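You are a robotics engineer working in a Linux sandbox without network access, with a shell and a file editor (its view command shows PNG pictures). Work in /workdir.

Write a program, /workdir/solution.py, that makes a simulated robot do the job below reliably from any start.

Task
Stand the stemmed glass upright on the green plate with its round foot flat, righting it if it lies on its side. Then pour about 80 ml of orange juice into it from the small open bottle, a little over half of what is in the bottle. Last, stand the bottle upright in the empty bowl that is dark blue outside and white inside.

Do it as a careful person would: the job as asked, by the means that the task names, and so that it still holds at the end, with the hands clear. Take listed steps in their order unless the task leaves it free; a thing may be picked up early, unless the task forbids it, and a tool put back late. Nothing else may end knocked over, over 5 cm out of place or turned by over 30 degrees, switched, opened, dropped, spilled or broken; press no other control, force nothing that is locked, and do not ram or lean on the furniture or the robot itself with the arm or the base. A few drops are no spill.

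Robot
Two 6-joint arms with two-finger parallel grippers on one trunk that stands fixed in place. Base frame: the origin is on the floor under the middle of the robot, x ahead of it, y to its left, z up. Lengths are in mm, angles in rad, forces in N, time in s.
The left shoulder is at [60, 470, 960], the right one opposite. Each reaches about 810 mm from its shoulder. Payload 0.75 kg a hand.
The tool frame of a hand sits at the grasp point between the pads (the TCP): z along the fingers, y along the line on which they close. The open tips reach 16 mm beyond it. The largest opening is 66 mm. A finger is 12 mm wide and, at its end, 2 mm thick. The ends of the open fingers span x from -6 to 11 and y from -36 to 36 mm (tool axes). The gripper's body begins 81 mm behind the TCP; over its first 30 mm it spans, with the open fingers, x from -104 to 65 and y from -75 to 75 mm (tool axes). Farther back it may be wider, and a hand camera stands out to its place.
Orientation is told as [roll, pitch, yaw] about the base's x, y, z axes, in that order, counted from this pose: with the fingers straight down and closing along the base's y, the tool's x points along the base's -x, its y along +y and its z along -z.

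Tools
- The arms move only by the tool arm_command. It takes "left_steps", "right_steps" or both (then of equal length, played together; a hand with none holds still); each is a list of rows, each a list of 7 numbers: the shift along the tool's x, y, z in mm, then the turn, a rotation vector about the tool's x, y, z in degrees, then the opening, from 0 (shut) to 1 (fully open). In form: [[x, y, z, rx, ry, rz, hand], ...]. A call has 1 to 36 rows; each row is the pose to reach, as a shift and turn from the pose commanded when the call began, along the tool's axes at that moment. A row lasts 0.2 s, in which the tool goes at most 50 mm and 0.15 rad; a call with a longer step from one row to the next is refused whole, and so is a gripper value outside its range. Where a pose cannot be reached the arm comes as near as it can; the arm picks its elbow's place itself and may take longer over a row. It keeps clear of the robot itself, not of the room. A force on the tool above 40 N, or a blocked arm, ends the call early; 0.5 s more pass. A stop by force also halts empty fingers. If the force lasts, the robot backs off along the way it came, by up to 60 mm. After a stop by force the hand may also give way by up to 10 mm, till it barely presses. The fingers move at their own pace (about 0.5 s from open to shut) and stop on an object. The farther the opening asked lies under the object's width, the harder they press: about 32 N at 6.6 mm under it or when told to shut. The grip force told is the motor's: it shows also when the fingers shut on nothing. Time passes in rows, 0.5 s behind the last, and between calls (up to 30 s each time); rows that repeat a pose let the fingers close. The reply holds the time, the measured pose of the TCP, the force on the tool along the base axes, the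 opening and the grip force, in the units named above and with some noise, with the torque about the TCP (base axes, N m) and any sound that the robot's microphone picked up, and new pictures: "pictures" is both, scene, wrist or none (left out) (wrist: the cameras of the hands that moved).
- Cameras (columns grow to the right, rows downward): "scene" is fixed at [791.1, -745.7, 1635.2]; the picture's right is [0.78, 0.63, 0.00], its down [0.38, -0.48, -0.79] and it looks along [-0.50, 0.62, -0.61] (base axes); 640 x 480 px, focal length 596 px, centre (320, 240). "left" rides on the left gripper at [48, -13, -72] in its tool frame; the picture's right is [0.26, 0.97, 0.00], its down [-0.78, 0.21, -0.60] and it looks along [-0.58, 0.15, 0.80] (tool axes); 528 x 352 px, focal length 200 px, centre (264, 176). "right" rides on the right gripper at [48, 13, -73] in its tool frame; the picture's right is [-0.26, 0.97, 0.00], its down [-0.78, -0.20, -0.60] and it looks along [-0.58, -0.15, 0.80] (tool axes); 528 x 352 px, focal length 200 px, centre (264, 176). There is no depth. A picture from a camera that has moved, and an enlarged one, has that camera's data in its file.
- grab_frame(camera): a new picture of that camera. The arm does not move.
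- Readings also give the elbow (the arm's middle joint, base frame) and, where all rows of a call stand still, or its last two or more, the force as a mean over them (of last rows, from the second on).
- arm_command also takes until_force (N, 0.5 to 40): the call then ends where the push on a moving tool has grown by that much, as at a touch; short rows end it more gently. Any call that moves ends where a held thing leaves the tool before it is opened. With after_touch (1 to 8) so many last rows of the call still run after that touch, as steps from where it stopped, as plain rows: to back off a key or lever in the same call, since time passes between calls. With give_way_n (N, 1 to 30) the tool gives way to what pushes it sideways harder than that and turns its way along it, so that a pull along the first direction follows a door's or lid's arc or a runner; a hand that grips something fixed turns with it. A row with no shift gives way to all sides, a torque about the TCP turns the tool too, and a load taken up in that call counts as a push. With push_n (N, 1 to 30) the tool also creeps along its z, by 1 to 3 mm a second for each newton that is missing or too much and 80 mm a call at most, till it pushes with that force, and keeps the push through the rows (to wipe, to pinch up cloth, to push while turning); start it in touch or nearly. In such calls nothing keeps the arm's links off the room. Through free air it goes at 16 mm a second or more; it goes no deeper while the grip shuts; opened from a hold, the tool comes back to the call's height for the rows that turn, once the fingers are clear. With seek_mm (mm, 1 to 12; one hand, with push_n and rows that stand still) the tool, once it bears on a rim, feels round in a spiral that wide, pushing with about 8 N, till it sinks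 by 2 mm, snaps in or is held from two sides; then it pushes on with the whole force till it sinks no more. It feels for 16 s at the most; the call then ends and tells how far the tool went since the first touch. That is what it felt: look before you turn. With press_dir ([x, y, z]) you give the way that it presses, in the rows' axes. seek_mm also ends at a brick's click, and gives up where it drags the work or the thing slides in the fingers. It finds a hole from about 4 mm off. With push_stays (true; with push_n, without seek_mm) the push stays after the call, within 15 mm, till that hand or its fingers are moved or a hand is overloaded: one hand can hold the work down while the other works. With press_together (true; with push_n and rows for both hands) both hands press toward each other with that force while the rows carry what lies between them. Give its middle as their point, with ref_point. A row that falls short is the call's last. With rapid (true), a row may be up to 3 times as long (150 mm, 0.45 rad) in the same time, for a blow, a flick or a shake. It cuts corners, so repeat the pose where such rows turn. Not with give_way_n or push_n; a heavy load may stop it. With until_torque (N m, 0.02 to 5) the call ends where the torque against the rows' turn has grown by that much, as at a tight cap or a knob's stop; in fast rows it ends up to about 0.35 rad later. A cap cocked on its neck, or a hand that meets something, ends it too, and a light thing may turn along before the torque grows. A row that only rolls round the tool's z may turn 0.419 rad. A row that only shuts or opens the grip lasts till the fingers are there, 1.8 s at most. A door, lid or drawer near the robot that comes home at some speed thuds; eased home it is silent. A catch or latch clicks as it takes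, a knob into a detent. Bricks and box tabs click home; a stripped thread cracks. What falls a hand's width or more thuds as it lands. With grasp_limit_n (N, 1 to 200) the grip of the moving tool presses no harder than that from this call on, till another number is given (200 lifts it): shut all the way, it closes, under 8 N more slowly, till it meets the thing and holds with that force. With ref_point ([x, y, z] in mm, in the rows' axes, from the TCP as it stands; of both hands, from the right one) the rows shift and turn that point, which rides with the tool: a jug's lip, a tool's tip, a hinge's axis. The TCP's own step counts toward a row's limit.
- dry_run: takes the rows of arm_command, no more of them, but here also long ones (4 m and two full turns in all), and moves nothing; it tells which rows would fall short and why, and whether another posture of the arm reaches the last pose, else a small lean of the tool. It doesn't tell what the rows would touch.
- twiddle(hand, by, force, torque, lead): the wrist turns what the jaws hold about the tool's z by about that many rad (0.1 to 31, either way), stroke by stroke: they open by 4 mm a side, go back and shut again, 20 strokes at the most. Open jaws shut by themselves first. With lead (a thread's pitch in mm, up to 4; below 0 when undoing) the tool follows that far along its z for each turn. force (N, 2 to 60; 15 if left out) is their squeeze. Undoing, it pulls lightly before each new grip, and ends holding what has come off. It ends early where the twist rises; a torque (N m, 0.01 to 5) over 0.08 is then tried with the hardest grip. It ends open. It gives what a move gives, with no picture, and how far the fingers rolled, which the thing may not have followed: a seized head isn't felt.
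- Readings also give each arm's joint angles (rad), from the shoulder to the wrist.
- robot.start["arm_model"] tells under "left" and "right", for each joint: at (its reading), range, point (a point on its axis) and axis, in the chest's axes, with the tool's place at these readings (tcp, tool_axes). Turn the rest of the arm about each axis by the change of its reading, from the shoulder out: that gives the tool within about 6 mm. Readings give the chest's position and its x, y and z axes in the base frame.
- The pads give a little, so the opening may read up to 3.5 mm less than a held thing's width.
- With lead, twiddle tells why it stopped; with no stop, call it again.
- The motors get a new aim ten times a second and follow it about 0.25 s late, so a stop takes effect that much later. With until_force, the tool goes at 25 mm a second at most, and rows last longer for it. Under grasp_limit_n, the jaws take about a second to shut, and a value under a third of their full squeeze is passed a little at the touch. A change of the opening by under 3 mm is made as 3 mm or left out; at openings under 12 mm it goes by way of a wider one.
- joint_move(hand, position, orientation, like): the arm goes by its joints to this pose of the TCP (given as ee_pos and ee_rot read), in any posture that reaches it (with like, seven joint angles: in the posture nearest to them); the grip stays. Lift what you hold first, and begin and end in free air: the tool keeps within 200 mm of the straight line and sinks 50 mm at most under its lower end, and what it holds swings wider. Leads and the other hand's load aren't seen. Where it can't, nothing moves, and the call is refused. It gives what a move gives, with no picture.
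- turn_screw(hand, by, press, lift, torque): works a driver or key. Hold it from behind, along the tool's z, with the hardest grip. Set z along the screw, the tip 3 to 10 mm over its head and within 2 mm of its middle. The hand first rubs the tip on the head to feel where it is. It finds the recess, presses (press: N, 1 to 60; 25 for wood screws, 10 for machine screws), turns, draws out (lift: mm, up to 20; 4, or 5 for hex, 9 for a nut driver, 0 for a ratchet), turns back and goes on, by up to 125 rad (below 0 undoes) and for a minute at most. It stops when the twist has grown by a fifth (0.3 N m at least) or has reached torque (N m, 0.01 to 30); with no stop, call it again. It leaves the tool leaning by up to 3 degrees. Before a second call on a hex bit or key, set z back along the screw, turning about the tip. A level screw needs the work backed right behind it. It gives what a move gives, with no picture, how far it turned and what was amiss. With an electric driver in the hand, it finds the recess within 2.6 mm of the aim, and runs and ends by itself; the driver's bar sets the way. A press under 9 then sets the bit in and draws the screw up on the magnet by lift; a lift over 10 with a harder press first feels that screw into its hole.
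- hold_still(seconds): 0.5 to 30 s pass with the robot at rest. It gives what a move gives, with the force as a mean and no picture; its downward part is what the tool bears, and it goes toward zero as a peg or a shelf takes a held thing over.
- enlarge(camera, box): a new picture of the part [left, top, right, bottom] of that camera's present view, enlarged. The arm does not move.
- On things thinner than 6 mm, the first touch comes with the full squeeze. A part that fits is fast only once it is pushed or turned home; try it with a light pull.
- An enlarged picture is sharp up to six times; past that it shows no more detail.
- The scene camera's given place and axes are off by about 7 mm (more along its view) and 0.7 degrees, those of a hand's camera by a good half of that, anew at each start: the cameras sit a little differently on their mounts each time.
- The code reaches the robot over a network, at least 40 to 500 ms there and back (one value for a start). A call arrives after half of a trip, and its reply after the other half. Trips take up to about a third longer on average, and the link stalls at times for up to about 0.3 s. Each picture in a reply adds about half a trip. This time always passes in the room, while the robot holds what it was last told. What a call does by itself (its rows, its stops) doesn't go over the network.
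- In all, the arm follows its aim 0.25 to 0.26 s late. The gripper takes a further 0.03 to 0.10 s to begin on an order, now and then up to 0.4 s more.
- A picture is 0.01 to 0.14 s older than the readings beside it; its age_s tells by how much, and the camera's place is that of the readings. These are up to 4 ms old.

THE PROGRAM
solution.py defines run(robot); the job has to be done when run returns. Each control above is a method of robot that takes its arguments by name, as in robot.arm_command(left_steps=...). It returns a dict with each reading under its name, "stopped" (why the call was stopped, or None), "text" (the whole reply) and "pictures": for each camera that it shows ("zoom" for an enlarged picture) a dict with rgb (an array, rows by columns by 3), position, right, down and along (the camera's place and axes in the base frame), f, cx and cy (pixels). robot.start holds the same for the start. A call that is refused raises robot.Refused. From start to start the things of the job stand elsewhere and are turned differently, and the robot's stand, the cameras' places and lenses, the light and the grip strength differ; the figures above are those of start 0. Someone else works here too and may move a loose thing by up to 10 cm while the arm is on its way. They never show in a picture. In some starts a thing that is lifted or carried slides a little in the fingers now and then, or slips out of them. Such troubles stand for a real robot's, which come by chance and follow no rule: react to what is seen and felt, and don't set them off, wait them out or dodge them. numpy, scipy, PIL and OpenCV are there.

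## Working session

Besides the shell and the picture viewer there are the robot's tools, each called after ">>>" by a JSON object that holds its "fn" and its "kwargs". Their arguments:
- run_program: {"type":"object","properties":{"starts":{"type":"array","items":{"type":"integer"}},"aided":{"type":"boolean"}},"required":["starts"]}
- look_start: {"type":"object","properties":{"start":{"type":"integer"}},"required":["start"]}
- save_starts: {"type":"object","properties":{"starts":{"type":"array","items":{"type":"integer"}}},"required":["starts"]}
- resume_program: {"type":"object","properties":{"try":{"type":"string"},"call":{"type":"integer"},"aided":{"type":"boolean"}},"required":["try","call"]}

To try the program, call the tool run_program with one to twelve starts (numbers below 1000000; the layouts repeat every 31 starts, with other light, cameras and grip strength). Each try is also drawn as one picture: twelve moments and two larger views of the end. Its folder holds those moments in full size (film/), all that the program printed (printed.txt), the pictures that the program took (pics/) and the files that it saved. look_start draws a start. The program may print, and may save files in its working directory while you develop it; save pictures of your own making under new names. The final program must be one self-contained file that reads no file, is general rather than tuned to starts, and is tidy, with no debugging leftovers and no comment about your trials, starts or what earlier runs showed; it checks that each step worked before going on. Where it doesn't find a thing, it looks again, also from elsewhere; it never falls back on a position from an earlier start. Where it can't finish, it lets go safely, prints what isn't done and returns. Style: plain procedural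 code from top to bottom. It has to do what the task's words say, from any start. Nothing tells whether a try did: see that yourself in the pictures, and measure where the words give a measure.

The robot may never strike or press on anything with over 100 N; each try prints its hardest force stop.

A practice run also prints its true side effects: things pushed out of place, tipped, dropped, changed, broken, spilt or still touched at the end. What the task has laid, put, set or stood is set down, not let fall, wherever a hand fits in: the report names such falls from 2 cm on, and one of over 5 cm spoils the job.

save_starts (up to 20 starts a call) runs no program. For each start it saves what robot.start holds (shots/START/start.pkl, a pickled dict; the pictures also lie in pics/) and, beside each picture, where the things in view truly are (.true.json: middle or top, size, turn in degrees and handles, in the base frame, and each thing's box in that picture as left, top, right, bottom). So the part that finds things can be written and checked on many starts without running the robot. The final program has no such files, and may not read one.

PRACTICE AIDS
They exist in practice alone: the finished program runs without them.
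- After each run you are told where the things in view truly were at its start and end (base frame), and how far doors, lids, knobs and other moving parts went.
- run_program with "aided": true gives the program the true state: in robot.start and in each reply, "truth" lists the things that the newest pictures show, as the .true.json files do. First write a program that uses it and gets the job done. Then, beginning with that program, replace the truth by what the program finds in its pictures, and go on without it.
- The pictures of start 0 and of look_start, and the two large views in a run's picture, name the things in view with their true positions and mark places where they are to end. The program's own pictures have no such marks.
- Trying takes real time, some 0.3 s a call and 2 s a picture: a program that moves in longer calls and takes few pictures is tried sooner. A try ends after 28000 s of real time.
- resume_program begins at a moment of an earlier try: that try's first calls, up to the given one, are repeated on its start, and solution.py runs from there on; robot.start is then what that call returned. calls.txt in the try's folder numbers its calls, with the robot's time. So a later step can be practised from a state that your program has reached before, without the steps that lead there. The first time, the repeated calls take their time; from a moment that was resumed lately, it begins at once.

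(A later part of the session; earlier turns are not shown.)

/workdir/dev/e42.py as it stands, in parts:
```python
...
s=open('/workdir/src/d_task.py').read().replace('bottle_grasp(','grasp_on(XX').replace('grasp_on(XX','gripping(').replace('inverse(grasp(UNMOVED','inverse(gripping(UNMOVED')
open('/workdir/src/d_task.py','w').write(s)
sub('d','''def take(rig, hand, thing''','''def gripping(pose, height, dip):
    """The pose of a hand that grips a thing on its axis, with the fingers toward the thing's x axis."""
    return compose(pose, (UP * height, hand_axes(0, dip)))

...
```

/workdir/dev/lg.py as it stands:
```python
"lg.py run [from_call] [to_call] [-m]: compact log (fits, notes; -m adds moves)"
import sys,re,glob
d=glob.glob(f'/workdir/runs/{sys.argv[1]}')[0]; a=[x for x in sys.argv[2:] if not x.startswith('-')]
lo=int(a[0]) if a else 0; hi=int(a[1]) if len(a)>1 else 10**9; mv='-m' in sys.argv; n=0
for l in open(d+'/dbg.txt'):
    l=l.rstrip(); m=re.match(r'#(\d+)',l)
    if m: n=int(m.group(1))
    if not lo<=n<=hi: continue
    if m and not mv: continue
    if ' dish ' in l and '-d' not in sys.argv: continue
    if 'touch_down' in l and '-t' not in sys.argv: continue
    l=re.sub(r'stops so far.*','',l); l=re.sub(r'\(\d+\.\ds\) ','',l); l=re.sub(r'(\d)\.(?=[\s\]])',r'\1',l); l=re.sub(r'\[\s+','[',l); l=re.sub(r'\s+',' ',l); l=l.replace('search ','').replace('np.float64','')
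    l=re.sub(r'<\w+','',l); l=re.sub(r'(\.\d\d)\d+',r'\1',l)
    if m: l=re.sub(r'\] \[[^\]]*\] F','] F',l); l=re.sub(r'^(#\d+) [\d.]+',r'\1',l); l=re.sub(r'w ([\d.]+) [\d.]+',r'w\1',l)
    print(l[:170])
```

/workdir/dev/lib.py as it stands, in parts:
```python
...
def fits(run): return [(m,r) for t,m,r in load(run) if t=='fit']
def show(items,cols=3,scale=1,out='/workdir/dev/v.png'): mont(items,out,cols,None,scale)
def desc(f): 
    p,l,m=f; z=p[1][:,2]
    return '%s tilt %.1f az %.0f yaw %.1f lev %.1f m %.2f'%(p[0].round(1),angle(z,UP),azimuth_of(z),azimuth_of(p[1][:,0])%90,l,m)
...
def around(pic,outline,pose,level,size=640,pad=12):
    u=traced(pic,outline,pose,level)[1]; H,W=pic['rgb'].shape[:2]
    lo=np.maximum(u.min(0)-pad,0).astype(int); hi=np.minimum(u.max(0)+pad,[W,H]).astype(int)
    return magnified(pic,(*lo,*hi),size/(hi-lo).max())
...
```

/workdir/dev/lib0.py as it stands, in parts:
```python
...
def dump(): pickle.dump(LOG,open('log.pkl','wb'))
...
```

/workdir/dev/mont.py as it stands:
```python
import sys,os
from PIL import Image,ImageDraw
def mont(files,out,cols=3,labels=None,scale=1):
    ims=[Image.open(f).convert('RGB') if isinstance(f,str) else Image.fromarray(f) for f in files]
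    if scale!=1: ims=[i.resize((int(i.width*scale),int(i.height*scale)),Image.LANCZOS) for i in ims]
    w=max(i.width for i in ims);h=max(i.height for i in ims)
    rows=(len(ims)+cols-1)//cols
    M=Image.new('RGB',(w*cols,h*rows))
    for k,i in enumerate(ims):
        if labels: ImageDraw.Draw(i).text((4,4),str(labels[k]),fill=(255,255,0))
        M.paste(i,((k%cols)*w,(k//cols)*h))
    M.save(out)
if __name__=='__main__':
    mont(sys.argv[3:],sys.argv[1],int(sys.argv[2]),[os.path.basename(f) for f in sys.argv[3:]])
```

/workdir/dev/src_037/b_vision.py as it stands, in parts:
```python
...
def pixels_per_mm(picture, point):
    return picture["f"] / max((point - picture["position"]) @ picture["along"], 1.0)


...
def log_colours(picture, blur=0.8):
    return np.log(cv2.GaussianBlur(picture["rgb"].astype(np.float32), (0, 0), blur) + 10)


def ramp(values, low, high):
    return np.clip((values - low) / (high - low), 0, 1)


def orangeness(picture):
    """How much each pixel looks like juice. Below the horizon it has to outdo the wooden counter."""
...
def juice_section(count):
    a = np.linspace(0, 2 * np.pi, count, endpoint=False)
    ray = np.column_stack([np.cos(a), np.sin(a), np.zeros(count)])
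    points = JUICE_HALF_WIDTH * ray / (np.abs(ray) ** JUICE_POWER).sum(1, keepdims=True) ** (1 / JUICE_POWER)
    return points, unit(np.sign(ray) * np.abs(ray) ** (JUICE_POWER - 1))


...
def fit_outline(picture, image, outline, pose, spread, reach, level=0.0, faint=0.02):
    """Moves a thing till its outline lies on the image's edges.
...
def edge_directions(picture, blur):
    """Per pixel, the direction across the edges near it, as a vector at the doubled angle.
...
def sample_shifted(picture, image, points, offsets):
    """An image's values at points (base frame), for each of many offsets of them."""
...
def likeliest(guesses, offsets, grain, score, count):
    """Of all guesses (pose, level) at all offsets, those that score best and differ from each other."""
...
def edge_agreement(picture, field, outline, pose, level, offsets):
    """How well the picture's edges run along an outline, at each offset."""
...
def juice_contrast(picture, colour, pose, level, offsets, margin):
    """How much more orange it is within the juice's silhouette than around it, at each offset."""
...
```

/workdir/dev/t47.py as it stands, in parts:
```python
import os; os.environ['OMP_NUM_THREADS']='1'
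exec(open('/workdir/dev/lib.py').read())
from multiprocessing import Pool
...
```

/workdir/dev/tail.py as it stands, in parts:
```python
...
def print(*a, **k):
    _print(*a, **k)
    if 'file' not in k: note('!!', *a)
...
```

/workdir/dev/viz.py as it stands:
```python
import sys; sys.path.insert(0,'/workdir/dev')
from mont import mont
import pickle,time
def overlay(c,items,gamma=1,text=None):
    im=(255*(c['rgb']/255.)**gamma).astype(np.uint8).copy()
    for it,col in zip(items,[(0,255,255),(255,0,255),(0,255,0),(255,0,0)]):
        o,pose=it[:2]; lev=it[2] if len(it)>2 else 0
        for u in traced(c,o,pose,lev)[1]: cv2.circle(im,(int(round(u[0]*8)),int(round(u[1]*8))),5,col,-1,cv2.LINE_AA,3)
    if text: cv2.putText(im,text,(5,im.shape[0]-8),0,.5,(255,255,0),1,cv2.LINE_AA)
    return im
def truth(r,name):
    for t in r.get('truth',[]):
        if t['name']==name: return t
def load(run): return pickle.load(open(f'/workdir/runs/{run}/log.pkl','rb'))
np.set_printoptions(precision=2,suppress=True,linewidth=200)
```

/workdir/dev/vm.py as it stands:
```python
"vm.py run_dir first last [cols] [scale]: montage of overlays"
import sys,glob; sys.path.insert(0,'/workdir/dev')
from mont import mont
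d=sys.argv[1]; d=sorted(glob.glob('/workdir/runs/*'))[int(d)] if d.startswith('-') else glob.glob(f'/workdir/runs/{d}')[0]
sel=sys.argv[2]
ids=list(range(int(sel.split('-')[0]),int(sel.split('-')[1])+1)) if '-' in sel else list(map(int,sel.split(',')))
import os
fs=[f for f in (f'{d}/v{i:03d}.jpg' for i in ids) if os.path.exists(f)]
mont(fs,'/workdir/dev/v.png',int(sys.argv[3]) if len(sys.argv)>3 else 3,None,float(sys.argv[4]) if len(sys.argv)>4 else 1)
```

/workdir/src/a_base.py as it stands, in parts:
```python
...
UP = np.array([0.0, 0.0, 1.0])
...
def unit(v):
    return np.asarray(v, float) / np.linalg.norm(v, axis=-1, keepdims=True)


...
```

```bash
cd /workdir && grep -n "POURED\|SLIDE\|TIPPED\|!!\|REFUSED" runs/038_start23/dbg.txt | cut -c1-200; python dev/lg.py 038_start23 118 215 -m -t | cut -c1-200; sed -n '/pass_bottle<stand/,$p' runs/038_start23/dbg.txt | head -8 | cut -c1-600
```

```text
79:   SLIDE True tcp in thing [ 0.1  0.  32.7] dip 2.7 -> seen [ 1.4  1.1 25. ] dip -1.5
91:   POURED 0.0 level 72.4 full 0.0 tcp in thing [ 1.4  0.  25. ] dip -1.5
93:   SLIDE True tcp in thing [ 1.4  0.  25. ] dip -1.5 -> seen [-0.2  0.7 36.6] dip 9.2
101:   POURED 0.0 level 70.7 full 0.0 tcp in thing [-0.2  0.  36.6] dip 9.2
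103:   SLIDE False tcp in thing [-0.2  0.  36.6] dip 9.2 -> seen [ 0.1  0.7 36.6] dip 9.0
110:   TIPPED v49 read 73.6 true 69 mouth-glass [ 4.1  9.2 68.3]
114:   POURED 0.0 level 71.0 full 70.7 tcp in thing [-0.2  0.  36.6] dip 9.2
116:   SLIDE False tcp in thing [-0.2  0.  36.6] dip 9.2 -> seen [ 0.   0.7 36.6] dip 9.1
124:   TIPPED v54 read 82.9 true 78 mouth-glass [ 3.1  9.1 55.2]
128:   POURED 11.4 level 64.8 full 70.7 tcp in thing [-0.2  0.  36.6] dip 9.2
130:   SLIDE True tcp in thing [-0.2  0.  36.6] dip 9.2 -> seen [ 0.9  0.6 42.8] dip 18.7
137:   POURED 16.4 level 62.2 full 70.7 tcp in thing [ 0.8  0.  42.8] dip 18.7
139:   SLIDE False tcp in thing [ 0.8  0.  42.8] dip 18.7 -> seen [ 0.9  0.6 42.7] dip 18.8
147:   TIPPED v65 read 90.3 true 86 mouth-glass [-10.4   7.6  42.1]
151:   POURED 106.5 level 15.3 full 70.7 tcp in thing [ 0.8  0.  42.8] dip 18.7
153:   SLIDE False tcp in thing [ 0.8  0.  42.8] dip 18.7 -> seen [ 0.7  1.2 42.7] dip 19.5
159:REFUSED joint_move it found no way there; nothing moved
162:REFUSED joint_move it found no way there; nothing moved
164:!! While standing the bottle in the bowl: the right arm did not get through: out of reach.
168:REFUSED joint_move it found no way there; nothing moved
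171:REFUSED joint_move it found no way there; nothing moved
173:!! While standing the bottle in the bowl: the right arm did not get through: out of reach.
177:REFUSED joint_move it found no way there; nothing moved
180:REFUSED joint_move it found no way there; nothing moved
182:!! While standing the bottle in the bowl: the right arm did not get through: out of reach.
186:REFUSED joint_move it found no way there; nothing moved
189:REFUSED joint_move it found no way there; nothing moved
191:!! While standing the bottle in the bowl: the right arm did not get through: out of reach.
195:REFUSED joint_move it found no way there; nothing moved
198:REFUSED joint_move it found no way there; nothing moved
200:!! The bottle could not be put back: the right arm did not get through: out of reach.
201:!! Not done: standing the bottle in the bowl. About 106 ml are poured.
#120 settle r at [432 -169.2 1096.9] err [-1.8 -0.1 -9.3] F [-10 -8 -4] w47.6 q4,5 -0.00 -0.48
#121 settle r at [433.2 -167.5 1101.5] err [-1.8 0.4 -11 ] F [-10 -6 -0] w47.6 q4,5 -0.01 -0.48
#122 tip r at [434.3 -167.9 1103.3] err [-0.7 -0 -9.2] F [-5 -3 -1] w47.6 q4,5 -0.01 -0.49
#123 tip r at [435.3 -168.5 1103.5] err [0.3 -0.6 -9 ] F [-3 -4 2] w47.6 q4,5 0.01 -0.48
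 TIPPED v49 read 73.6 true 69 mouth-glass [4.1 9.2 68.3]
#126 tip r at [434.7 -167.3 1103.6] err [-0.3 0.6 -8.9] F [-1 0 -1] w47.6 q4,5 -0.01 -0.49
#127 pour r at [374.6 -215.7 1093 ] err [3.4 2 -12.5] F [12 9 -5] w47.6 q4,5 0.01 -0.46
 v50 measure_juice bottle [382.7 -212.4 1052.2] tilt 6.1 az -139 yaw 40.2 level 71.0 m 0.70 off [11 -13 -1]
 POURED 0.0 level 71.0 full 70.7 tcp in thing [-0.2 0 36.6] dip 9.2
 v51 note_slide bottle [376.6 -213.5 1056.2] tilt 5.2 az -122 yaw 39.2 level 70.8 m 1.02 off [8 -14 4]
 SLIDE False tcp in thing [-0.2 0 36.6] dip 9.2 -> seen [0 0.7 36.6] dip 9.1
 v53 glass_on_plate glass [490.8 -247.7 905.7] tilt 0.3 az -157 yaw 90.0 level 71.0 m 0.34 off [15 -9 -0]
#133 settle r at [428.3 -171.5 1105.2] err [-1.7 -1.7 -10.8] F [-9 -8 -0] w47.6 q4,5 0.00 -0.48
#134 settle r at [433.2 -167.7 1103.7] err [-1.7 -1.4 -10.3] F [-10 -8 -3] w47.6 q4,5 0.00 -0.49
#135 tip r at [434.5 -167.4 1104.5] err [-0.4 -1.1 -9.5] F [-6 -4 1] w47.6 q4,5 0.00 -0.49
#136 tip r at [435 -166.5 1105.2] err [0.1 -0.2 -8.8] F [-3 -2 1] w47.6 q4,5 0.01 -0.49
#137 tip r at [435.1 -166.5 1105.1] err [0.2 -0.2 -8.9] F [-3 -1 2] w47.6 q4,5 0.00 -0.49
 TIPPED v54 read 82.9 true 78 mouth-glass [3.1 9.1 55.2]
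#140 tip r at [435 -166 1104.6] err [0.1 0.3 -9.4] F [-2 -3 -0] w47.6 q4,5 0.00 -0.49
#141 pour r at [374.6 -215.7 1093.6] err [3.4 2 -11.9] F [13 8 -4] w47.6 q4,5 0.01 -0.47
 v55 measure_juice bottle [386.3 -223.4 1041.9] tilt 10.0 az -156 yaw 42.2 level 64.8 m 0.64 off [13 -22 -6]
 POURED 11.4 level 64.8 full 70.7 tcp in thing [-0.2 0 36.6] dip 9.2
 v56 note_slide bottle [382.3 -209.6 1051.7] tilt 14.7 az -139 yaw 39.0 level 61.0 m 0.87 off [7 -14 4]
 SLIDE True tcp in thing [-0.2 0 36.6] dip 9.2 -> seen [0.9 0.6 42.8] dip 18.7
 v58 steer bottle [387.3 -204.8 1049.4] tilt 14.7 az -138 yaw 37.8 level 61.7 m 0.71 off [12 -10 1]
#147 settle r at [379.2 -227.8 1100.6] err [2.3 3 -13.7] F [10 10 -1] w47.6 q4,5 -0.01 -0.48
 v60 steer bottle [393.6 -218.6 1055.9] tilt 15.7 az -143 yaw 34.9 level 62.2 m 0.70 off [13 -11 -0]
 v61 measure_juice bottle [393.6 -218.6 1056.1] tilt 15.8 az -143 yaw 34.7 level 62.2 m 0.69 off [13 -11 -0]
 POURED 16.4 level 62.2 full 70.7 tcp in thing [0.8 0 42.8] dip 18.7
 v62 note_slide bottle [388.5 -221.8 1059.2] tilt 16.4 az -144 yaw 37.8 level 60.8 m 0.91 off [7 -15 3]
 SLIDE False tcp in thing [0.8 0 42.8] dip 18.7 -> seen [0.9 0.6 42.7] dip 18.8
 v64 glass_on_plate glass [490 -245.7 907.4] tilt 0.6 az 126 yaw 0.0 level 62.2 m 0.37 off [15 -6 1]
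#155 settle r at [436.4 -180.2 1106.9] err [-0.8 -2.2 -9.9] F [-8 -7 -2] w47.6 q4,5 0.01 -0.53
#156 settle r at [439.2 -175.9 1102.3] err [-1 -2.8 -10.6] F [-9 -7 0] w47.6 q4,5 0.00 -0.53
#157 tip r at [439.7 -174 1103.5] err [-0.5 -0.9 -9.4] F [-6 -6 -3] w47.6 q4,5 0.01 -0.53
#158 tip r at [438.9 -171.8 1103.8] err [-1.3 1.3 -9.1] F [-6 -2 2] w47.6 q4,5 -0.01 -0.53
#159 tip r at [440.1 -173 1104.1] err [-0.1 0.1 -8.8] F [-3 -1 2] w47.2 q4,5 -0.00 -0.53
 TIPPED v65 read 90.3 true 86 mouth-glass [-10.4 7.6 42.1]
#162 tip r at [439.9 -172.3 1104.2] err [-0.3 0.8 -8.7] F [-2 -0 -0] w47.2 q4,5 -0.01 -0.53
#163 pour r at [379.6 -227.6 1103.3] err [2.7 3.2 -11 ] F [11 10 -4] w47.2 q4,5 -0.01 -0.49
 v66 measure_juice bottle [394.6 -219 1058.3] tilt 15.4 az -147 yaw 28.5 level 15.3 m 0.63 off [12 -10 -0]
 POURED 106.5 level 15.3 full 70.7 tcp in thing [0.8 0 42.8] dip 18.7
 v67 note_slide bottle [389.8 -221.1 1062.1] tilt 17.6 az -142 yaw 36.5 level 18.6 m 0.87 off [8 -15 3]
 SLIDE False tcp in thing [0.8 0 42.8] dip 18.7 -> seen [0.7 1.2 42.7] dip 19.5
 v69 glass_on_plate glass [491.1 -251 903.1] tilt 1.2 az -81 yaw 90.0 level 15.3 m 0.26 off [16 -14 -3]
#169 move_joints l at [232 298.4 1166.5] err [2 -1.6 -3.5] F [6 -4 10] w65.5 q4,5 0.01 1.43
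#170 pour r at [379.8 -227.9 1156 ] err [2.9 2.9 -18.3] F [4 1 -11] w47.2 q4,5 -0.02 -0.25
REFUSED joint_move it found no way there; nothing moved
#172 move_joints r at [379.5 -227.8 1157 ] err [2.6 3 -17.3] F [4 2 -9] w47.2 q4,5 -0.02 -0.25
#173 move_joints r at [201.2 57.9 1083.2] err [1.1 -2.9 -9.6] F [-4 -13 -5] w47.2 q4,5 0.02 -0.01
REFUSED joint_move it found no way there; nothing moved
#174 pass_bottle r at [200.2 58.6 1083.2] err [0.1 -2.2 -9.6] F [-4 -13 -4] w47.2 q4,5 0.03 -0.01 right hand out of reach, approached as far as the arm can: row 2 (row 2:
!! While standing the bottle in the bowl: the right arm did not get through: out of reach.
#176 glide_in_reach r at [199.8 65.7 1129.4] err [-0.4 7.1 -20.6] F [-1 2 -11] w47.2 q4,5 0.01 0.18
#177 move_joints r at [230.8 -256.6 1164.3] err [0.8 3.4 -5.7] F [4 7 6] w47.2 q4,5 -0.01 -0.21
REFUSED joint_move it found no way there; nothing moved
#179 move_joints r at [231.4 -257.1 1163.7] err [1.4 2.9 -6.3] F [4 7 4] w47.2 q4,5 -0.01 -0.21
#180 move_joints r at [200.6 57.7 1082.8] err [0.5 -3.1 -10 ] F [-3 -14 -5] w47.6 q4,5 -0.02 -0.01
REFUSED joint_move it found no way there; nothing moved
#181 pass_bottle r at [200.7 58.4 1083.1] err [0.6 -2.4 -9.7] F [-3 -13 -4] w47.6 q4,5 -0.02 -0.01 right hand out of reach, approached as far as the arm can: row 2 (row 2
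!! While standing the bottle in the bowl: the right arm did not get through: out of reach.
#183 glide_in_reach r at [199.3 64.8 1129.2] err [-1.4 6.4 -20.8] F [-2 2 -9] w47.6 q4,5 0.01 0.17
#184 move_joints r at [231.5 -256.9 1164.3] err [1.5 3.1 -5.7] F [5 6 5] w47.6 q4,5 0.02 -0.21
REFUSED joint_move it found no way there; nothing moved
#186 move_joints r at [231.3 -257.3 1163.6] err [1.3 2.7 -6.4] F [4 7 5] w47.6 q4,5 0.02 -0.21
#187 move_joints r at [200.9 58.1 1082.9] err [0.8 -2.7 -9.9] F [-3 -14 -5] w47.6 q4,5 -0.02 -0.01
REFUSED joint_move it found no way there; nothing moved
#188 pass_bottle r at [200.9 59 1083.2] err [0.8 -1.8 -9.6] F [-3 -14 -3] w47.6 q4,5 -0.01 -0.00 right hand out of reach, approached as far as the arm can: row 2 (row 2: 
!! While standing the bottle in the bowl: the right arm did not get through: out of reach.
#190 glide_in_reach r at [199.4 65.1 1129 ] err [-1.5 6.1 -21 ] F [0 4 -8] w47.6 q4,5 -0.02 0.17
#191 move_joints r at [231.2 -256.7 1164.9] err [1.2 3.3 -5.1] F [5 6 6] w47.6 q4,5 0.00 -0.20
REFUSED joint_move it found no way there; nothing moved
#193 move_joints r at [231.4 -257.7 1164.2] err [1.4 2.3 -5.8] F [6 7 5] w47.6 q4,5 0.00 -0.20
#194 move_joints r at [200.7 57.7 1082.8] err [0.6 -3.1 -10 ] F [-3 -14 -4] w47.6 q4,5 0.01 -0.01
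REFUSED joint_move it found no way there; nothing moved
#195 pass_bottle r at [200.4 58.5 1083.1] err [0.3 -2.3 -9.7] F [-4 -13 -4] w47.6 q4,5 0.01 -0.01 right hand out of reach, approached as far as the arm can: row 2 (row 2:
!! While standing the bottle in the bowl: the right arm did not get through: out of reach.
#197 glide_in_reach r at [199.3 65.2 1128.8] err [-1.1 6.7 -21.2] F [-1 0 -11] w47.6 q4,5 0.02 0.17
#198 move_joints r at [231.6 -256.7 1164.3] err [1.6 3.3 -5.7] F [6 6 5] w47.6 q4,5 0.02 -0.21
#199 move_joints l at [230.7 299.6 1166.2] err [0.7 -0.4 -3.8] F [1 -0 0] w65.5 q4,5 0.00 1.42
REFUSED joint_move it found no way there; nothing moved
#200 move_joints r at [231.2 -257.3 1164 ] err [1.2 2.7 -6 ] F [5 7 4] w47.6 q4,5 0.01 -0.21
#201 move_joints r at [200.6 57.8 1082.6] err [0.5 -3 -10.2] F [-3 -14 -4] w47.6 q4,5 -0.00 -0.01
REFUSED joint_move it found no way there; nothing moved
#202 pass_bottle r at [200.6 58.4 1082.5] err [0.5 -2.4 -10.3] F [-3 -14 -3] w47.6 q4,5 0.00 -0.01 right hand out of reach, approached as far as the arm can: row 2 (row 2
!! The bottle could not be put back: the right arm did not get through: out of reach.
!! Not done: standing the bottle in the bowl. About 106 ml are poured.
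 v74 bottle [183.7 45.1 1009.5] tilt 2.8 az 5 yaw 74.1 level 44.1 m 0.67 off [-3 -8 -11]
 FINAL level 44.1 -> 51.2 ml (own 106.5) m 0.67 [190.0, 53.0, 1084.0] tilt 13 [365.0, 42.0, 934.0] tilt 0
#174 315.2 pass_bottle<stand_bottle r at [ 200.2   58.6 1083.2] err [ 0.1 -2.2 -9.6] [ -1.2   0.3 -10. ] F [ -4. -13.  -4.] w 47.2 18.7 q4,5 0.03 -0.01  right hand out of reach, approached as far as the arm can: row 2 (row 2: the arm can't take that pose from this posture; short by 0.0 mm and 0.122 rad)
!! While standing the bottle in the bowl: the right arm did not get through: out of reach.
#176 318.9 glide_in_reach<recover r at [ 199.8   65.7 1129.4] err [ -0.4   7.1 -20.6] [-2.3  0.5  0.5] F [ -1.   2. -11.] w 47.2 18.6 q4,5 0.01 0.18  
#177 321.0 move_joints<rest r at [ 230.8 -256.6 1164.3] err [ 0.8  3.4 -5.7] [-0.9  1.   0.3] F [4. 7. 6.] w 47.2 19.7 q4,5 -0.01 -0.21  
   v71 seek_dish<stand_bottle dish bowl [358.9  29.4 900.8] tilt 1.5 az 16 yaw 90.0 level 0.0 m 0.00 (0.4s) off [ -5. -12.   1.]
REFUSED joint_move it found no way there; nothing moved
#179 323.0 move_joints<pass_bottle r at [ 231.4 -257.1 1163.7] err [ 1.4  2.9 -6.3] [-0.9  0.9  0.2] F [4. 7. 4.] w 47.2 19.0 q4,5 -0.01 -0.21  
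#180 325.2 move_joints<pass_bottle r at [ 200.6   57.7 1082.8] err [  0.5  -3.1 -10. ] [-1.3  0.3 -0.1] F [ -3. -14.  -5.] w 47.6 19.6 q4,5 -0.02 -0.01  
```

```bash
cd /workdir && python dev/vm.py 038_start23 65,61,66,67,69,55 3 0.85; python dev/vm.py 037_start23 62,63 2 0.85 >/dev/null; cp dev/v.png dev/v2.png;  python dev/vm.py 038_start23 65,61,66,67,69,55 3 0.85
```

```text
(no output)
```

View /workdir/dev/v.png

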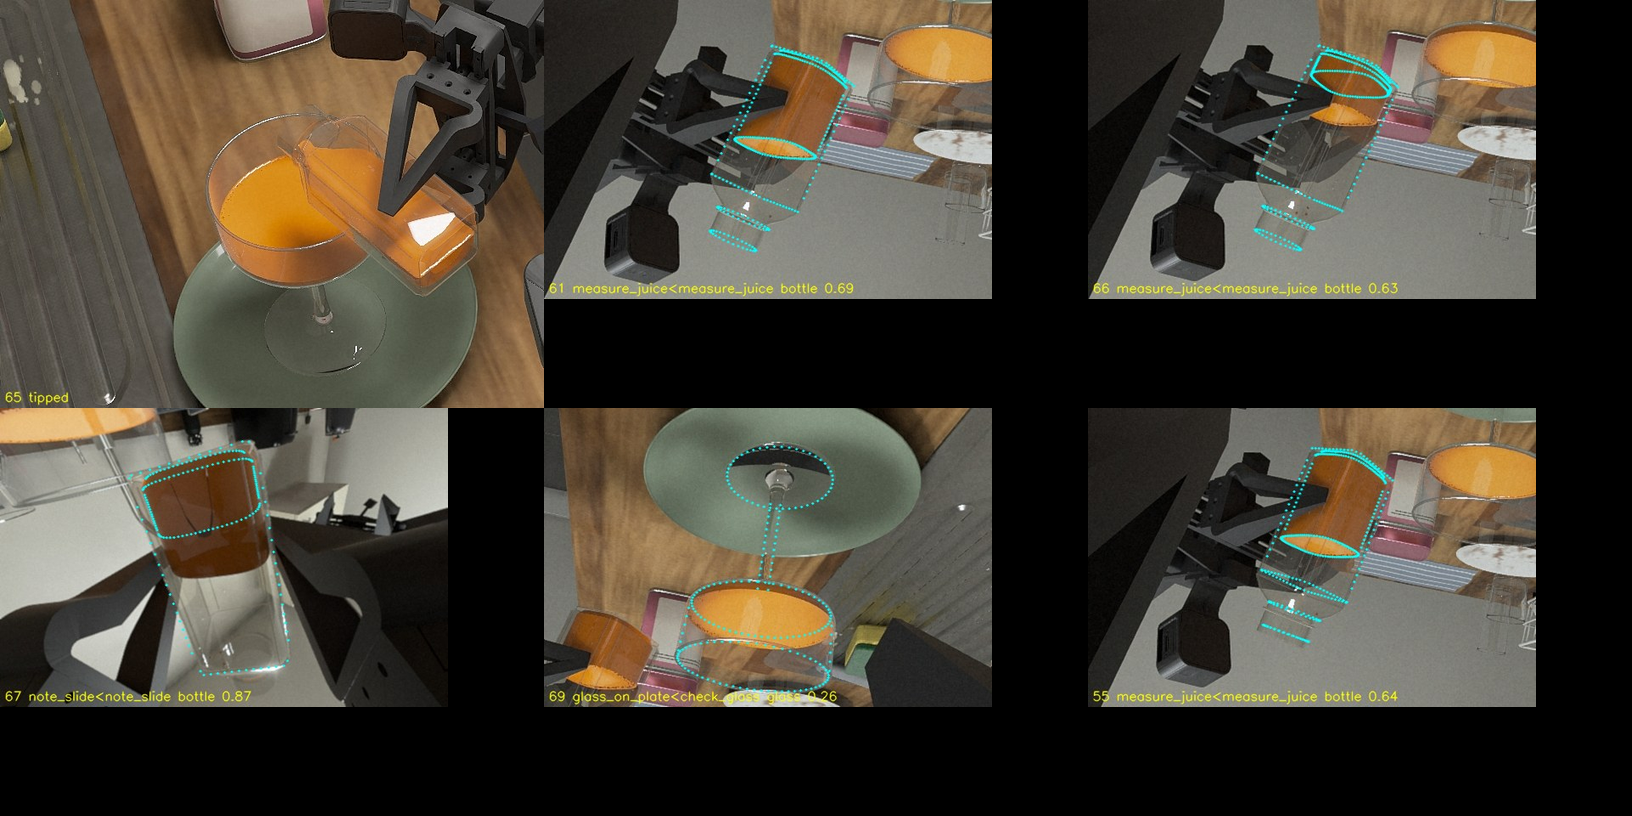

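```bash
cd /workdir && cat > dev/t48.py <<'EOF'
exec(open('/workdir/dev/lib.py').read())
a,r=[(a,r) for a,r in fits('038_start23') if a['v']==66][0]
picture=a['picture']; guesses,offsets,grain,spread=a['args']
print([round(l,1) for _,l in guesses])
blur = max(grain / 2 * pixels_per_mm(picture, guesses[0][0][0]), 0.8)
image, colour, field = log_colours(picture), orangeness(picture), edge_directions(picture, blur)
blurred = cv2.GaussianBlur(colour, (0, 0), blur)
def score(pose, level):
    edges = edge_agreement(picture, field, bottle_outline, pose, level, offsets)
    return juice_contrast(picture, blurred, pose, level, offsets, grain) + 1.5 * edges
for g in guesses: s=score(*g); print(round(g[1]),s.max().round(2),offsets[s.argmax()])
for pose, level in likeliest(guesses, offsets, grain, score, 10):
    p,l,m = fit_outline(picture, image, bottle_outline, pose, spread, grain, level, 0.03)
    print(round(level),desc((p,l,m)), juice_contrast(picture, colour, p, l, np.zeros((1, 3)), 3)[0].round(2))
show([np.hstack([picture['rgb'],(np.dstack([colour]*3)*255).astype(np.uint8)])],1,1.5)
EOF
python dev/t48.py
```

```text
[np.float64(14.1), np.float64(20.1), np.float64(26.1), np.float64(32.1), np.float64(38.1), np.float64(44.1), np.float64(50.1), np.float64(56.1), np.float64(62.1)]
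14 0.59 [0. 2. 0.]
20 0.6 [ 0. -4. -2.]
26 0.58 [  0. -18.  -8.]
32 0.52 [  0. -18.  -8.]
38 0.57 [ 0. -4. -2.]
44 0.55 [ 0. -4. -2.]
50 0.52 [0. 2. 0.]
56 0.48 [  0. -22. -10.]
62 0.45 [0. 2. 0.]
20 [ 394.5 -219.2 1058.1] tilt 15.7 az -146 yaw 30.2 lev 17.3 m 0.38 0.46
20 [ 394.5 -219.1 1058.2] tilt 15.6 az -146 yaw 30.1 lev 17.2 m 0.38 0.46
14 [ 394.6 -219.  1058.3] tilt 15.4 az -147 yaw 28.5 lev 15.3 m 0.39 0.46
14 [ 394.5 -219.2 1058.2] tilt 15.4 az -147 yaw 28.7 lev 15.3 m 0.39 0.46
26 [ 394.5 -219.5 1058.1] tilt 15.5 az -146 yaw 29.9 lev 27.0 m 0.38 0.42
26 [ 394.5 -219.9 1057.8] tilt 15.7 az -145 yaw 31.2 lev 27.0 m 0.37 0.42
38 [ 394.5 -218.8 1058.1] tilt 16.2 az -145 yaw 33.2 lev 38.1 m 0.43 0.39
38 [ 394.5 -218.7 1058.1] tilt 16.2 az -145 yaw 33.1 lev 38.1 m 0.43 0.39
44 [ 394.5 -218.8 1058.2] tilt 15.7 az -146 yaw 30.6 lev 41.8 m 0.37 0.46
44 [ 394.5 -218.9 1058.2] tilt 15.7 az -146 yaw 30.5 lev 41.8 m 0.37 0.46
```

View /workdir/dev/v.png

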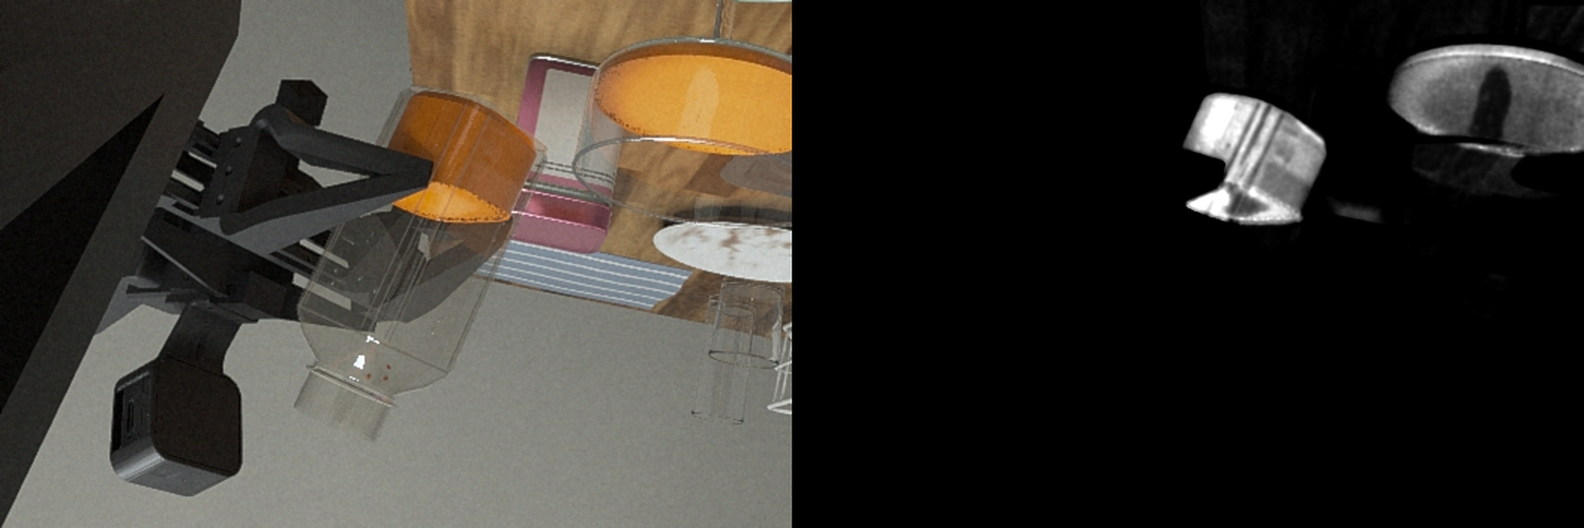

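```bash
cd /workdir && cat > dev/t49.py <<'EOF'
import os; os.environ['OMP_NUM_THREADS']='1'
exec(open('/workdir/dev/lib.py').read())
items=[]
for f in sorted(glob.glob('runs/0[23]*/log.pkl')):
    run=f[5:-8]
    if int(run[:3])<28: continue
    try: fs=fits(run)
    except Exception as e: continue
    for a,r in fs:
        if a['outline']=='bottle_outline' and a['who'].startswith('measure_juice'):
            items.append(dict(run=run,v=a['v'],pic={k:v for k,v in a['picture'].items()},args=a['args'],fit=r))
pickle.dump(items,open('dev/meas.pkl','wb')); print(len(items), sorted({i['run'] for i in items}))
EOF
python dev/t49.py
cat > dev/t50.py <<'EOF'
import os; os.environ['OMP_NUM_THREADS']='1'
exec(open('/workdir/dev/lib.py').read())
items=pickle.load(open('dev/meas.pkl','rb'))
levels=np.arange(2,96.)
def profile(picture,pose,lo=0.08,hi=0.3):
    (section, normals), axes = juice_section(88), pose[1]
    far = section[normals @ unit((pose[0] - picture["position"]) @ axes * [1, 1, 0]) > 0.4]
    edge = pose[0] + (far - np.outer(far @ axes[2] / axes[2, 2], UP)) @ axes.T
    return sample_shifted(picture, ramp(orangeness(picture), lo, hi), edge, np.outer(levels, axes[:, 2])).mean(1)
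rows=[];ims=[]
for it in items:
    p=profile(it['pic'],it['fit']['pose'])
    step=np.convolve(p,np.r_[-np.ones(8),0,np.ones(8)]/8,'same'); step[:8]=step[-8:]=0
    k=step.argmax(); far=np.abs(levels-levels[k])>8
    cum=np.cumsum(p-0.35).argmax()
    rows.append((it['run'],it['v'],it['fit']['level'],levels[k],step[k],step[far].max(),levels[cum]))
    ims.append(p)
d=np.array([r[3]-r[2] for r in rows]); print(np.percentile(d,[0,5,50,95,100]))
for r in rows:
    if abs(r[3]-r[2])>2.5 or r[4]-r[5]<0.45 or abs(r[6]-r[2])>3: print('%s v%d fit %.1f step %.0f (%.2f vs %.2f) cum %.0f'%r)
cv2.imwrite('dev/v.png',cv2.resize((np.array(ims).T[::-1]*255).astype(np.uint8),None,fx=6,fy=5,interpolation=0))
EOF
python dev/t50.py
```

```text
82 ['033_start16', '033_start19', '033_start7', '034_start20', '037_start21', '037_start22', '037_start23', '037_start26', '037_start27', '037_start28', '037_start29', '037_start30', '038_start23', '038_start24', '038_start28']
[-11.54   0.13   0.92   2.92  22.71]
033_start16 v44 fit 71.9 step 72 (0.58 vs 0.50) cum 72
033_start16 v48 fit 60.3 step 61 (0.60 vs 0.47) cum 60
033_start16 v52 fit 42.0 step 45 (0.60 vs 0.26) cum 43
033_start16 v56 fit 30.6 step 33 (0.52 vs 0.30) cum 38
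033_start16 v62 fit 29.5 step 38 (0.41 vs 0.24) cum 39
033_start19 v41 fit 70.8 step 72 (0.78 vs 0.33) cum 72
033_start19 v51 fit 69.9 step 71 (0.62 vs 0.41) cum 79
033_start19 v55 fit 48.5 step 50 (0.60 vs 0.28) cum 57
033_start19 v59 fit 35.1 step 37 (0.56 vs 0.19) cum 43
033_start19 v65 fit 30.4 step 32 (0.52 vs 0.17) cum 37
033_start7 v39 fit 70.8 step 60 (0.61 vs 0.48) cum 72
033_start7 v43 fit 70.5 step 59 (0.62 vs 0.38) cum 71
033_start7 v47 fit 50.2 step 54 (0.52 vs 0.45) cum 51
033_start7 v55 fit 32.7 step 34 (0.51 vs 0.30) cum 33
033_start7 v59 fit 28.7 step 30 (0.44 vs 0.35) cum 29
037_start21 v40 fit 70.9 step 71 (0.70 vs 0.29) cum 71
037_start21 v44 fit 70.7 step 71 (0.69 vs 0.31) cum 71
037_start21 v52 fit 33.8 step 35 (0.70 vs 0.29) cum 34
037_start21 v56 fit 29.3 step 30 (0.63 vs 0.31) cum 30
037_start21 v62 fit 29.1 step 30 (0.58 vs 0.34) cum 29
037_start23 v62 fit 30.8 step 31 (0.57 vs 0.38) cum 31
037_start28 v46 fit 72.3 step 73 (0.69 vs 0.36) cum 72
037_start29 v54 fit 34.5 step 36 (0.64 vs 0.31) cum 35
037_start29 v60 fit 34.3 step 36 (0.62 vs 0.39) cum 35
037_start29 v64 fit 30.3 step 32 (0.58 vs 0.35) cum 31
037_start30 v56 fit 30.2 step 31 (0.70 vs 0.29) cum 31
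038_start23 v66 fit 15.3 step 38 (0.67 vs 0.39) cum 38
038_start24 v51 fit 44.2 step 46 (0.65 vs 0.40) cum 47
038_start24 v56 fit 35.0 step 36 (0.49 vs 0.43) cum 36
038_start24 v61 fit 29.7 step 34 (0.47 vs 0.41) cum 33
```

View /workdir/dev/v.png

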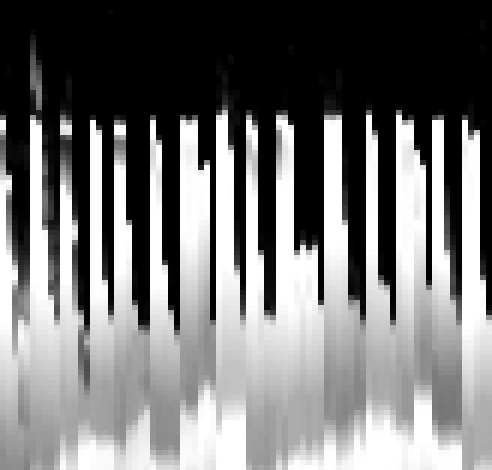

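```bash
cd /workdir && cat > dev/t51.py <<'EOF'
exec(open('/workdir/dev/lib.py').read())
items=pickle.load(open('dev/meas.pkl','rb'))
ims=[]
for run,v in (('033_start16',62),('033_start19',65),('033_start7',39),('038_start24',61),('037_start29',64)):
    it=[i for i in items if i['run']==run and i['v']==v][0]
    c=around(it['pic'],bottle_outline,it['fit']['pose'],it['fit']['level'],420,20)
    ims.append(np.vstack([c['rgb'],(np.dstack([cv2.resize(orangeness(dict(c,rgb=around(dict(it['pic'],rgb=(255*(it['pic']['rgb']/255)**(1/.7)).astype(np.uint8)),bottle_outline,it['fit']['pose'],it['fit']['level'],420,20)['rgb'])),None,fx=1,fy=1)]*3)*255).astype(np.uint8)]))
show(ims,5)
EOF
python dev/t51.py
```

```text
(no output)
```

View /workdir/dev/v.png

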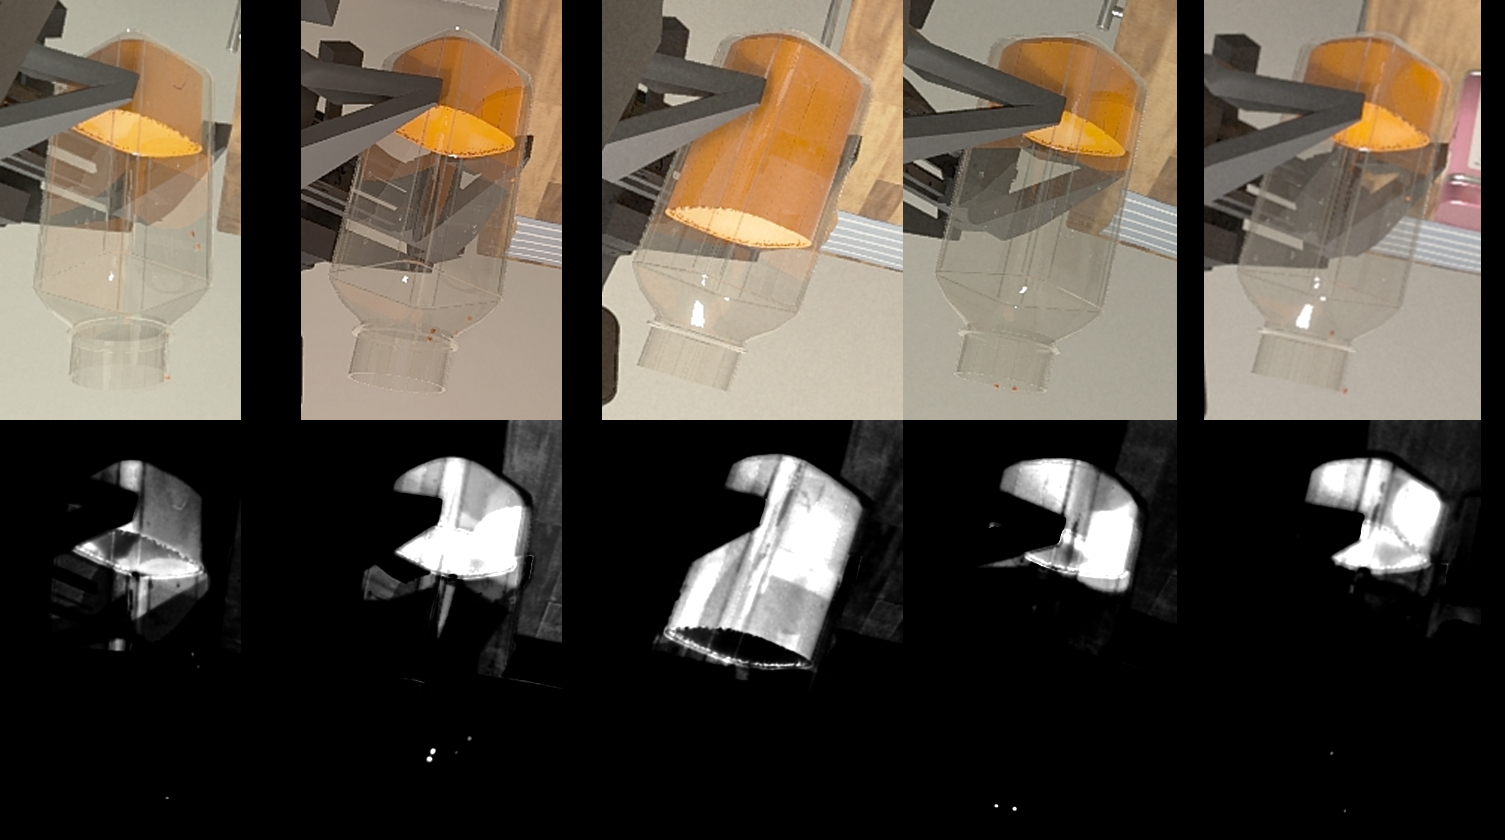

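```bash
cd /workdir && cat > dev/t52.py <<'EOF'
import os; os.environ['OMP_NUM_THREADS']='1'
exec(open('/workdir/dev/lib.py').read())
items=pickle.load(open('dev/meas.pkl','rb'))
levels=np.arange(8,94.)
def profile(picture,pose,kind,d=2,cl=0.4):
    (section, normals), axes = juice_section(88), pose[1]
    away = normals @ unit((pose[0] - picture["position"]) @ axes * [1, 1, 0])
    rim = pose[0] + (section - np.outer(section @ axes[2] / axes[2, 2], UP)) @ axes.T
    outward = np.outer(np.sign(away), UP) * d
    R,G,B=cv2.split(log_colours(picture))
    rgb=cv2.GaussianBlur(picture['rgb'].astype(np.float32),(0,0),0.8)
    f={'R':R,'RGB':np.log(np.maximum(rgb@np.float32([1,1,-1]),0)+10),'2R-B':np.log(np.maximum(rgb@np.float32([2,0,-1]),0)+10),'lin':rgb@np.float32([1,1,-1])/255,'linR':rgb@np.float32([1,0,0])/255*1.5,'lin2':rgb@np.float32([1,.5,-1])/255}[kind]
    keep=np.abs(away)>0.35
    i,o=(sample_shifted(picture,f,(rim+s*outward)[keep],np.outer(levels,axes[:,2])) for s in (-1,1))
    st=np.clip(i-o,-cl,cl); far=away[keep]>0
    return st[:,far].mean(1),st[:,~far].mean(1)
for kind in ('R','RGB','lin','linR','lin2'):
  for cl in (0.3,1):
    rows=[];ims=[]
    for it in items:
        a,b=profile(it['pic'],it['fit']['pose'],kind,2,cl); p=a+b
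        t=it['fit']['level'] if (it['run'],it['v'])!=('038_start23',66) else 38.1
        near=np.abs(levels-t)<4
        rows.append((p[near].max()/max(p[np.abs(levels-t)>6].max(),1e-3),levels[p.argmax()]-t)); ims.append(p)
    rows=np.array(rows); print(kind,cl,np.sort(rows[:,0])[:6].round(2),np.median(rows[:,0]).round(2),np.percentile(rows[:,1],[0,5,50,95,100]).round(1))
EOF
python dev/t52.py
```

```text
R 0.3 [1.34 1.42 1.54 1.6  1.62 1.64] 3.42 [-1.1 -0.8 -0.1  1.1  1.3]
R 1 [1.42 1.59 1.76 2.03 2.05 2.06] 3.49 [-1.  -0.8 -0.2  0.8  1.2]
RGB 0.3 [1.32 1.36 1.41 1.58 1.6  1.72] 3.39 [-1.1 -0.8 -0.   1.2  1.4]
RGB 1 [1.84 1.99 2.   2.08 2.2  2.36] 3.94 [-0.8 -0.7 -0.1  0.8  1.2]
lin 0.3 [1.7  1.91 1.92 2.   2.03 2.04] 4.17 [-1.1 -0.8 -0.   1.2  1.4]
lin 1 [2.87 3.23 3.34 3.49 3.52 3.85] 6.97 [-0.8 -0.8 -0.3  0.3  0.4]
linR 0.3 [1.85 1.91 1.93 1.97 1.98 2.03] 3.77 [-1.1 -0.8 -0.1  1.2  1.4]
linR 1 [2.27 2.57 2.69 2.75 3.25 3.27] 5.69 [-1.  -0.8 -0.3  0.3  1.2]
lin2 0.3 [1.61 1.78 1.87 1.98 2.1  2.16] 4.95 [-0.7 -0.6  0.1  1.2  1.3]
lin2 1 [2.38 2.93 2.98 3.02 3.37 3.48] 7.12 [-0.8 -0.7 -0.2  0.3  0.5]
```

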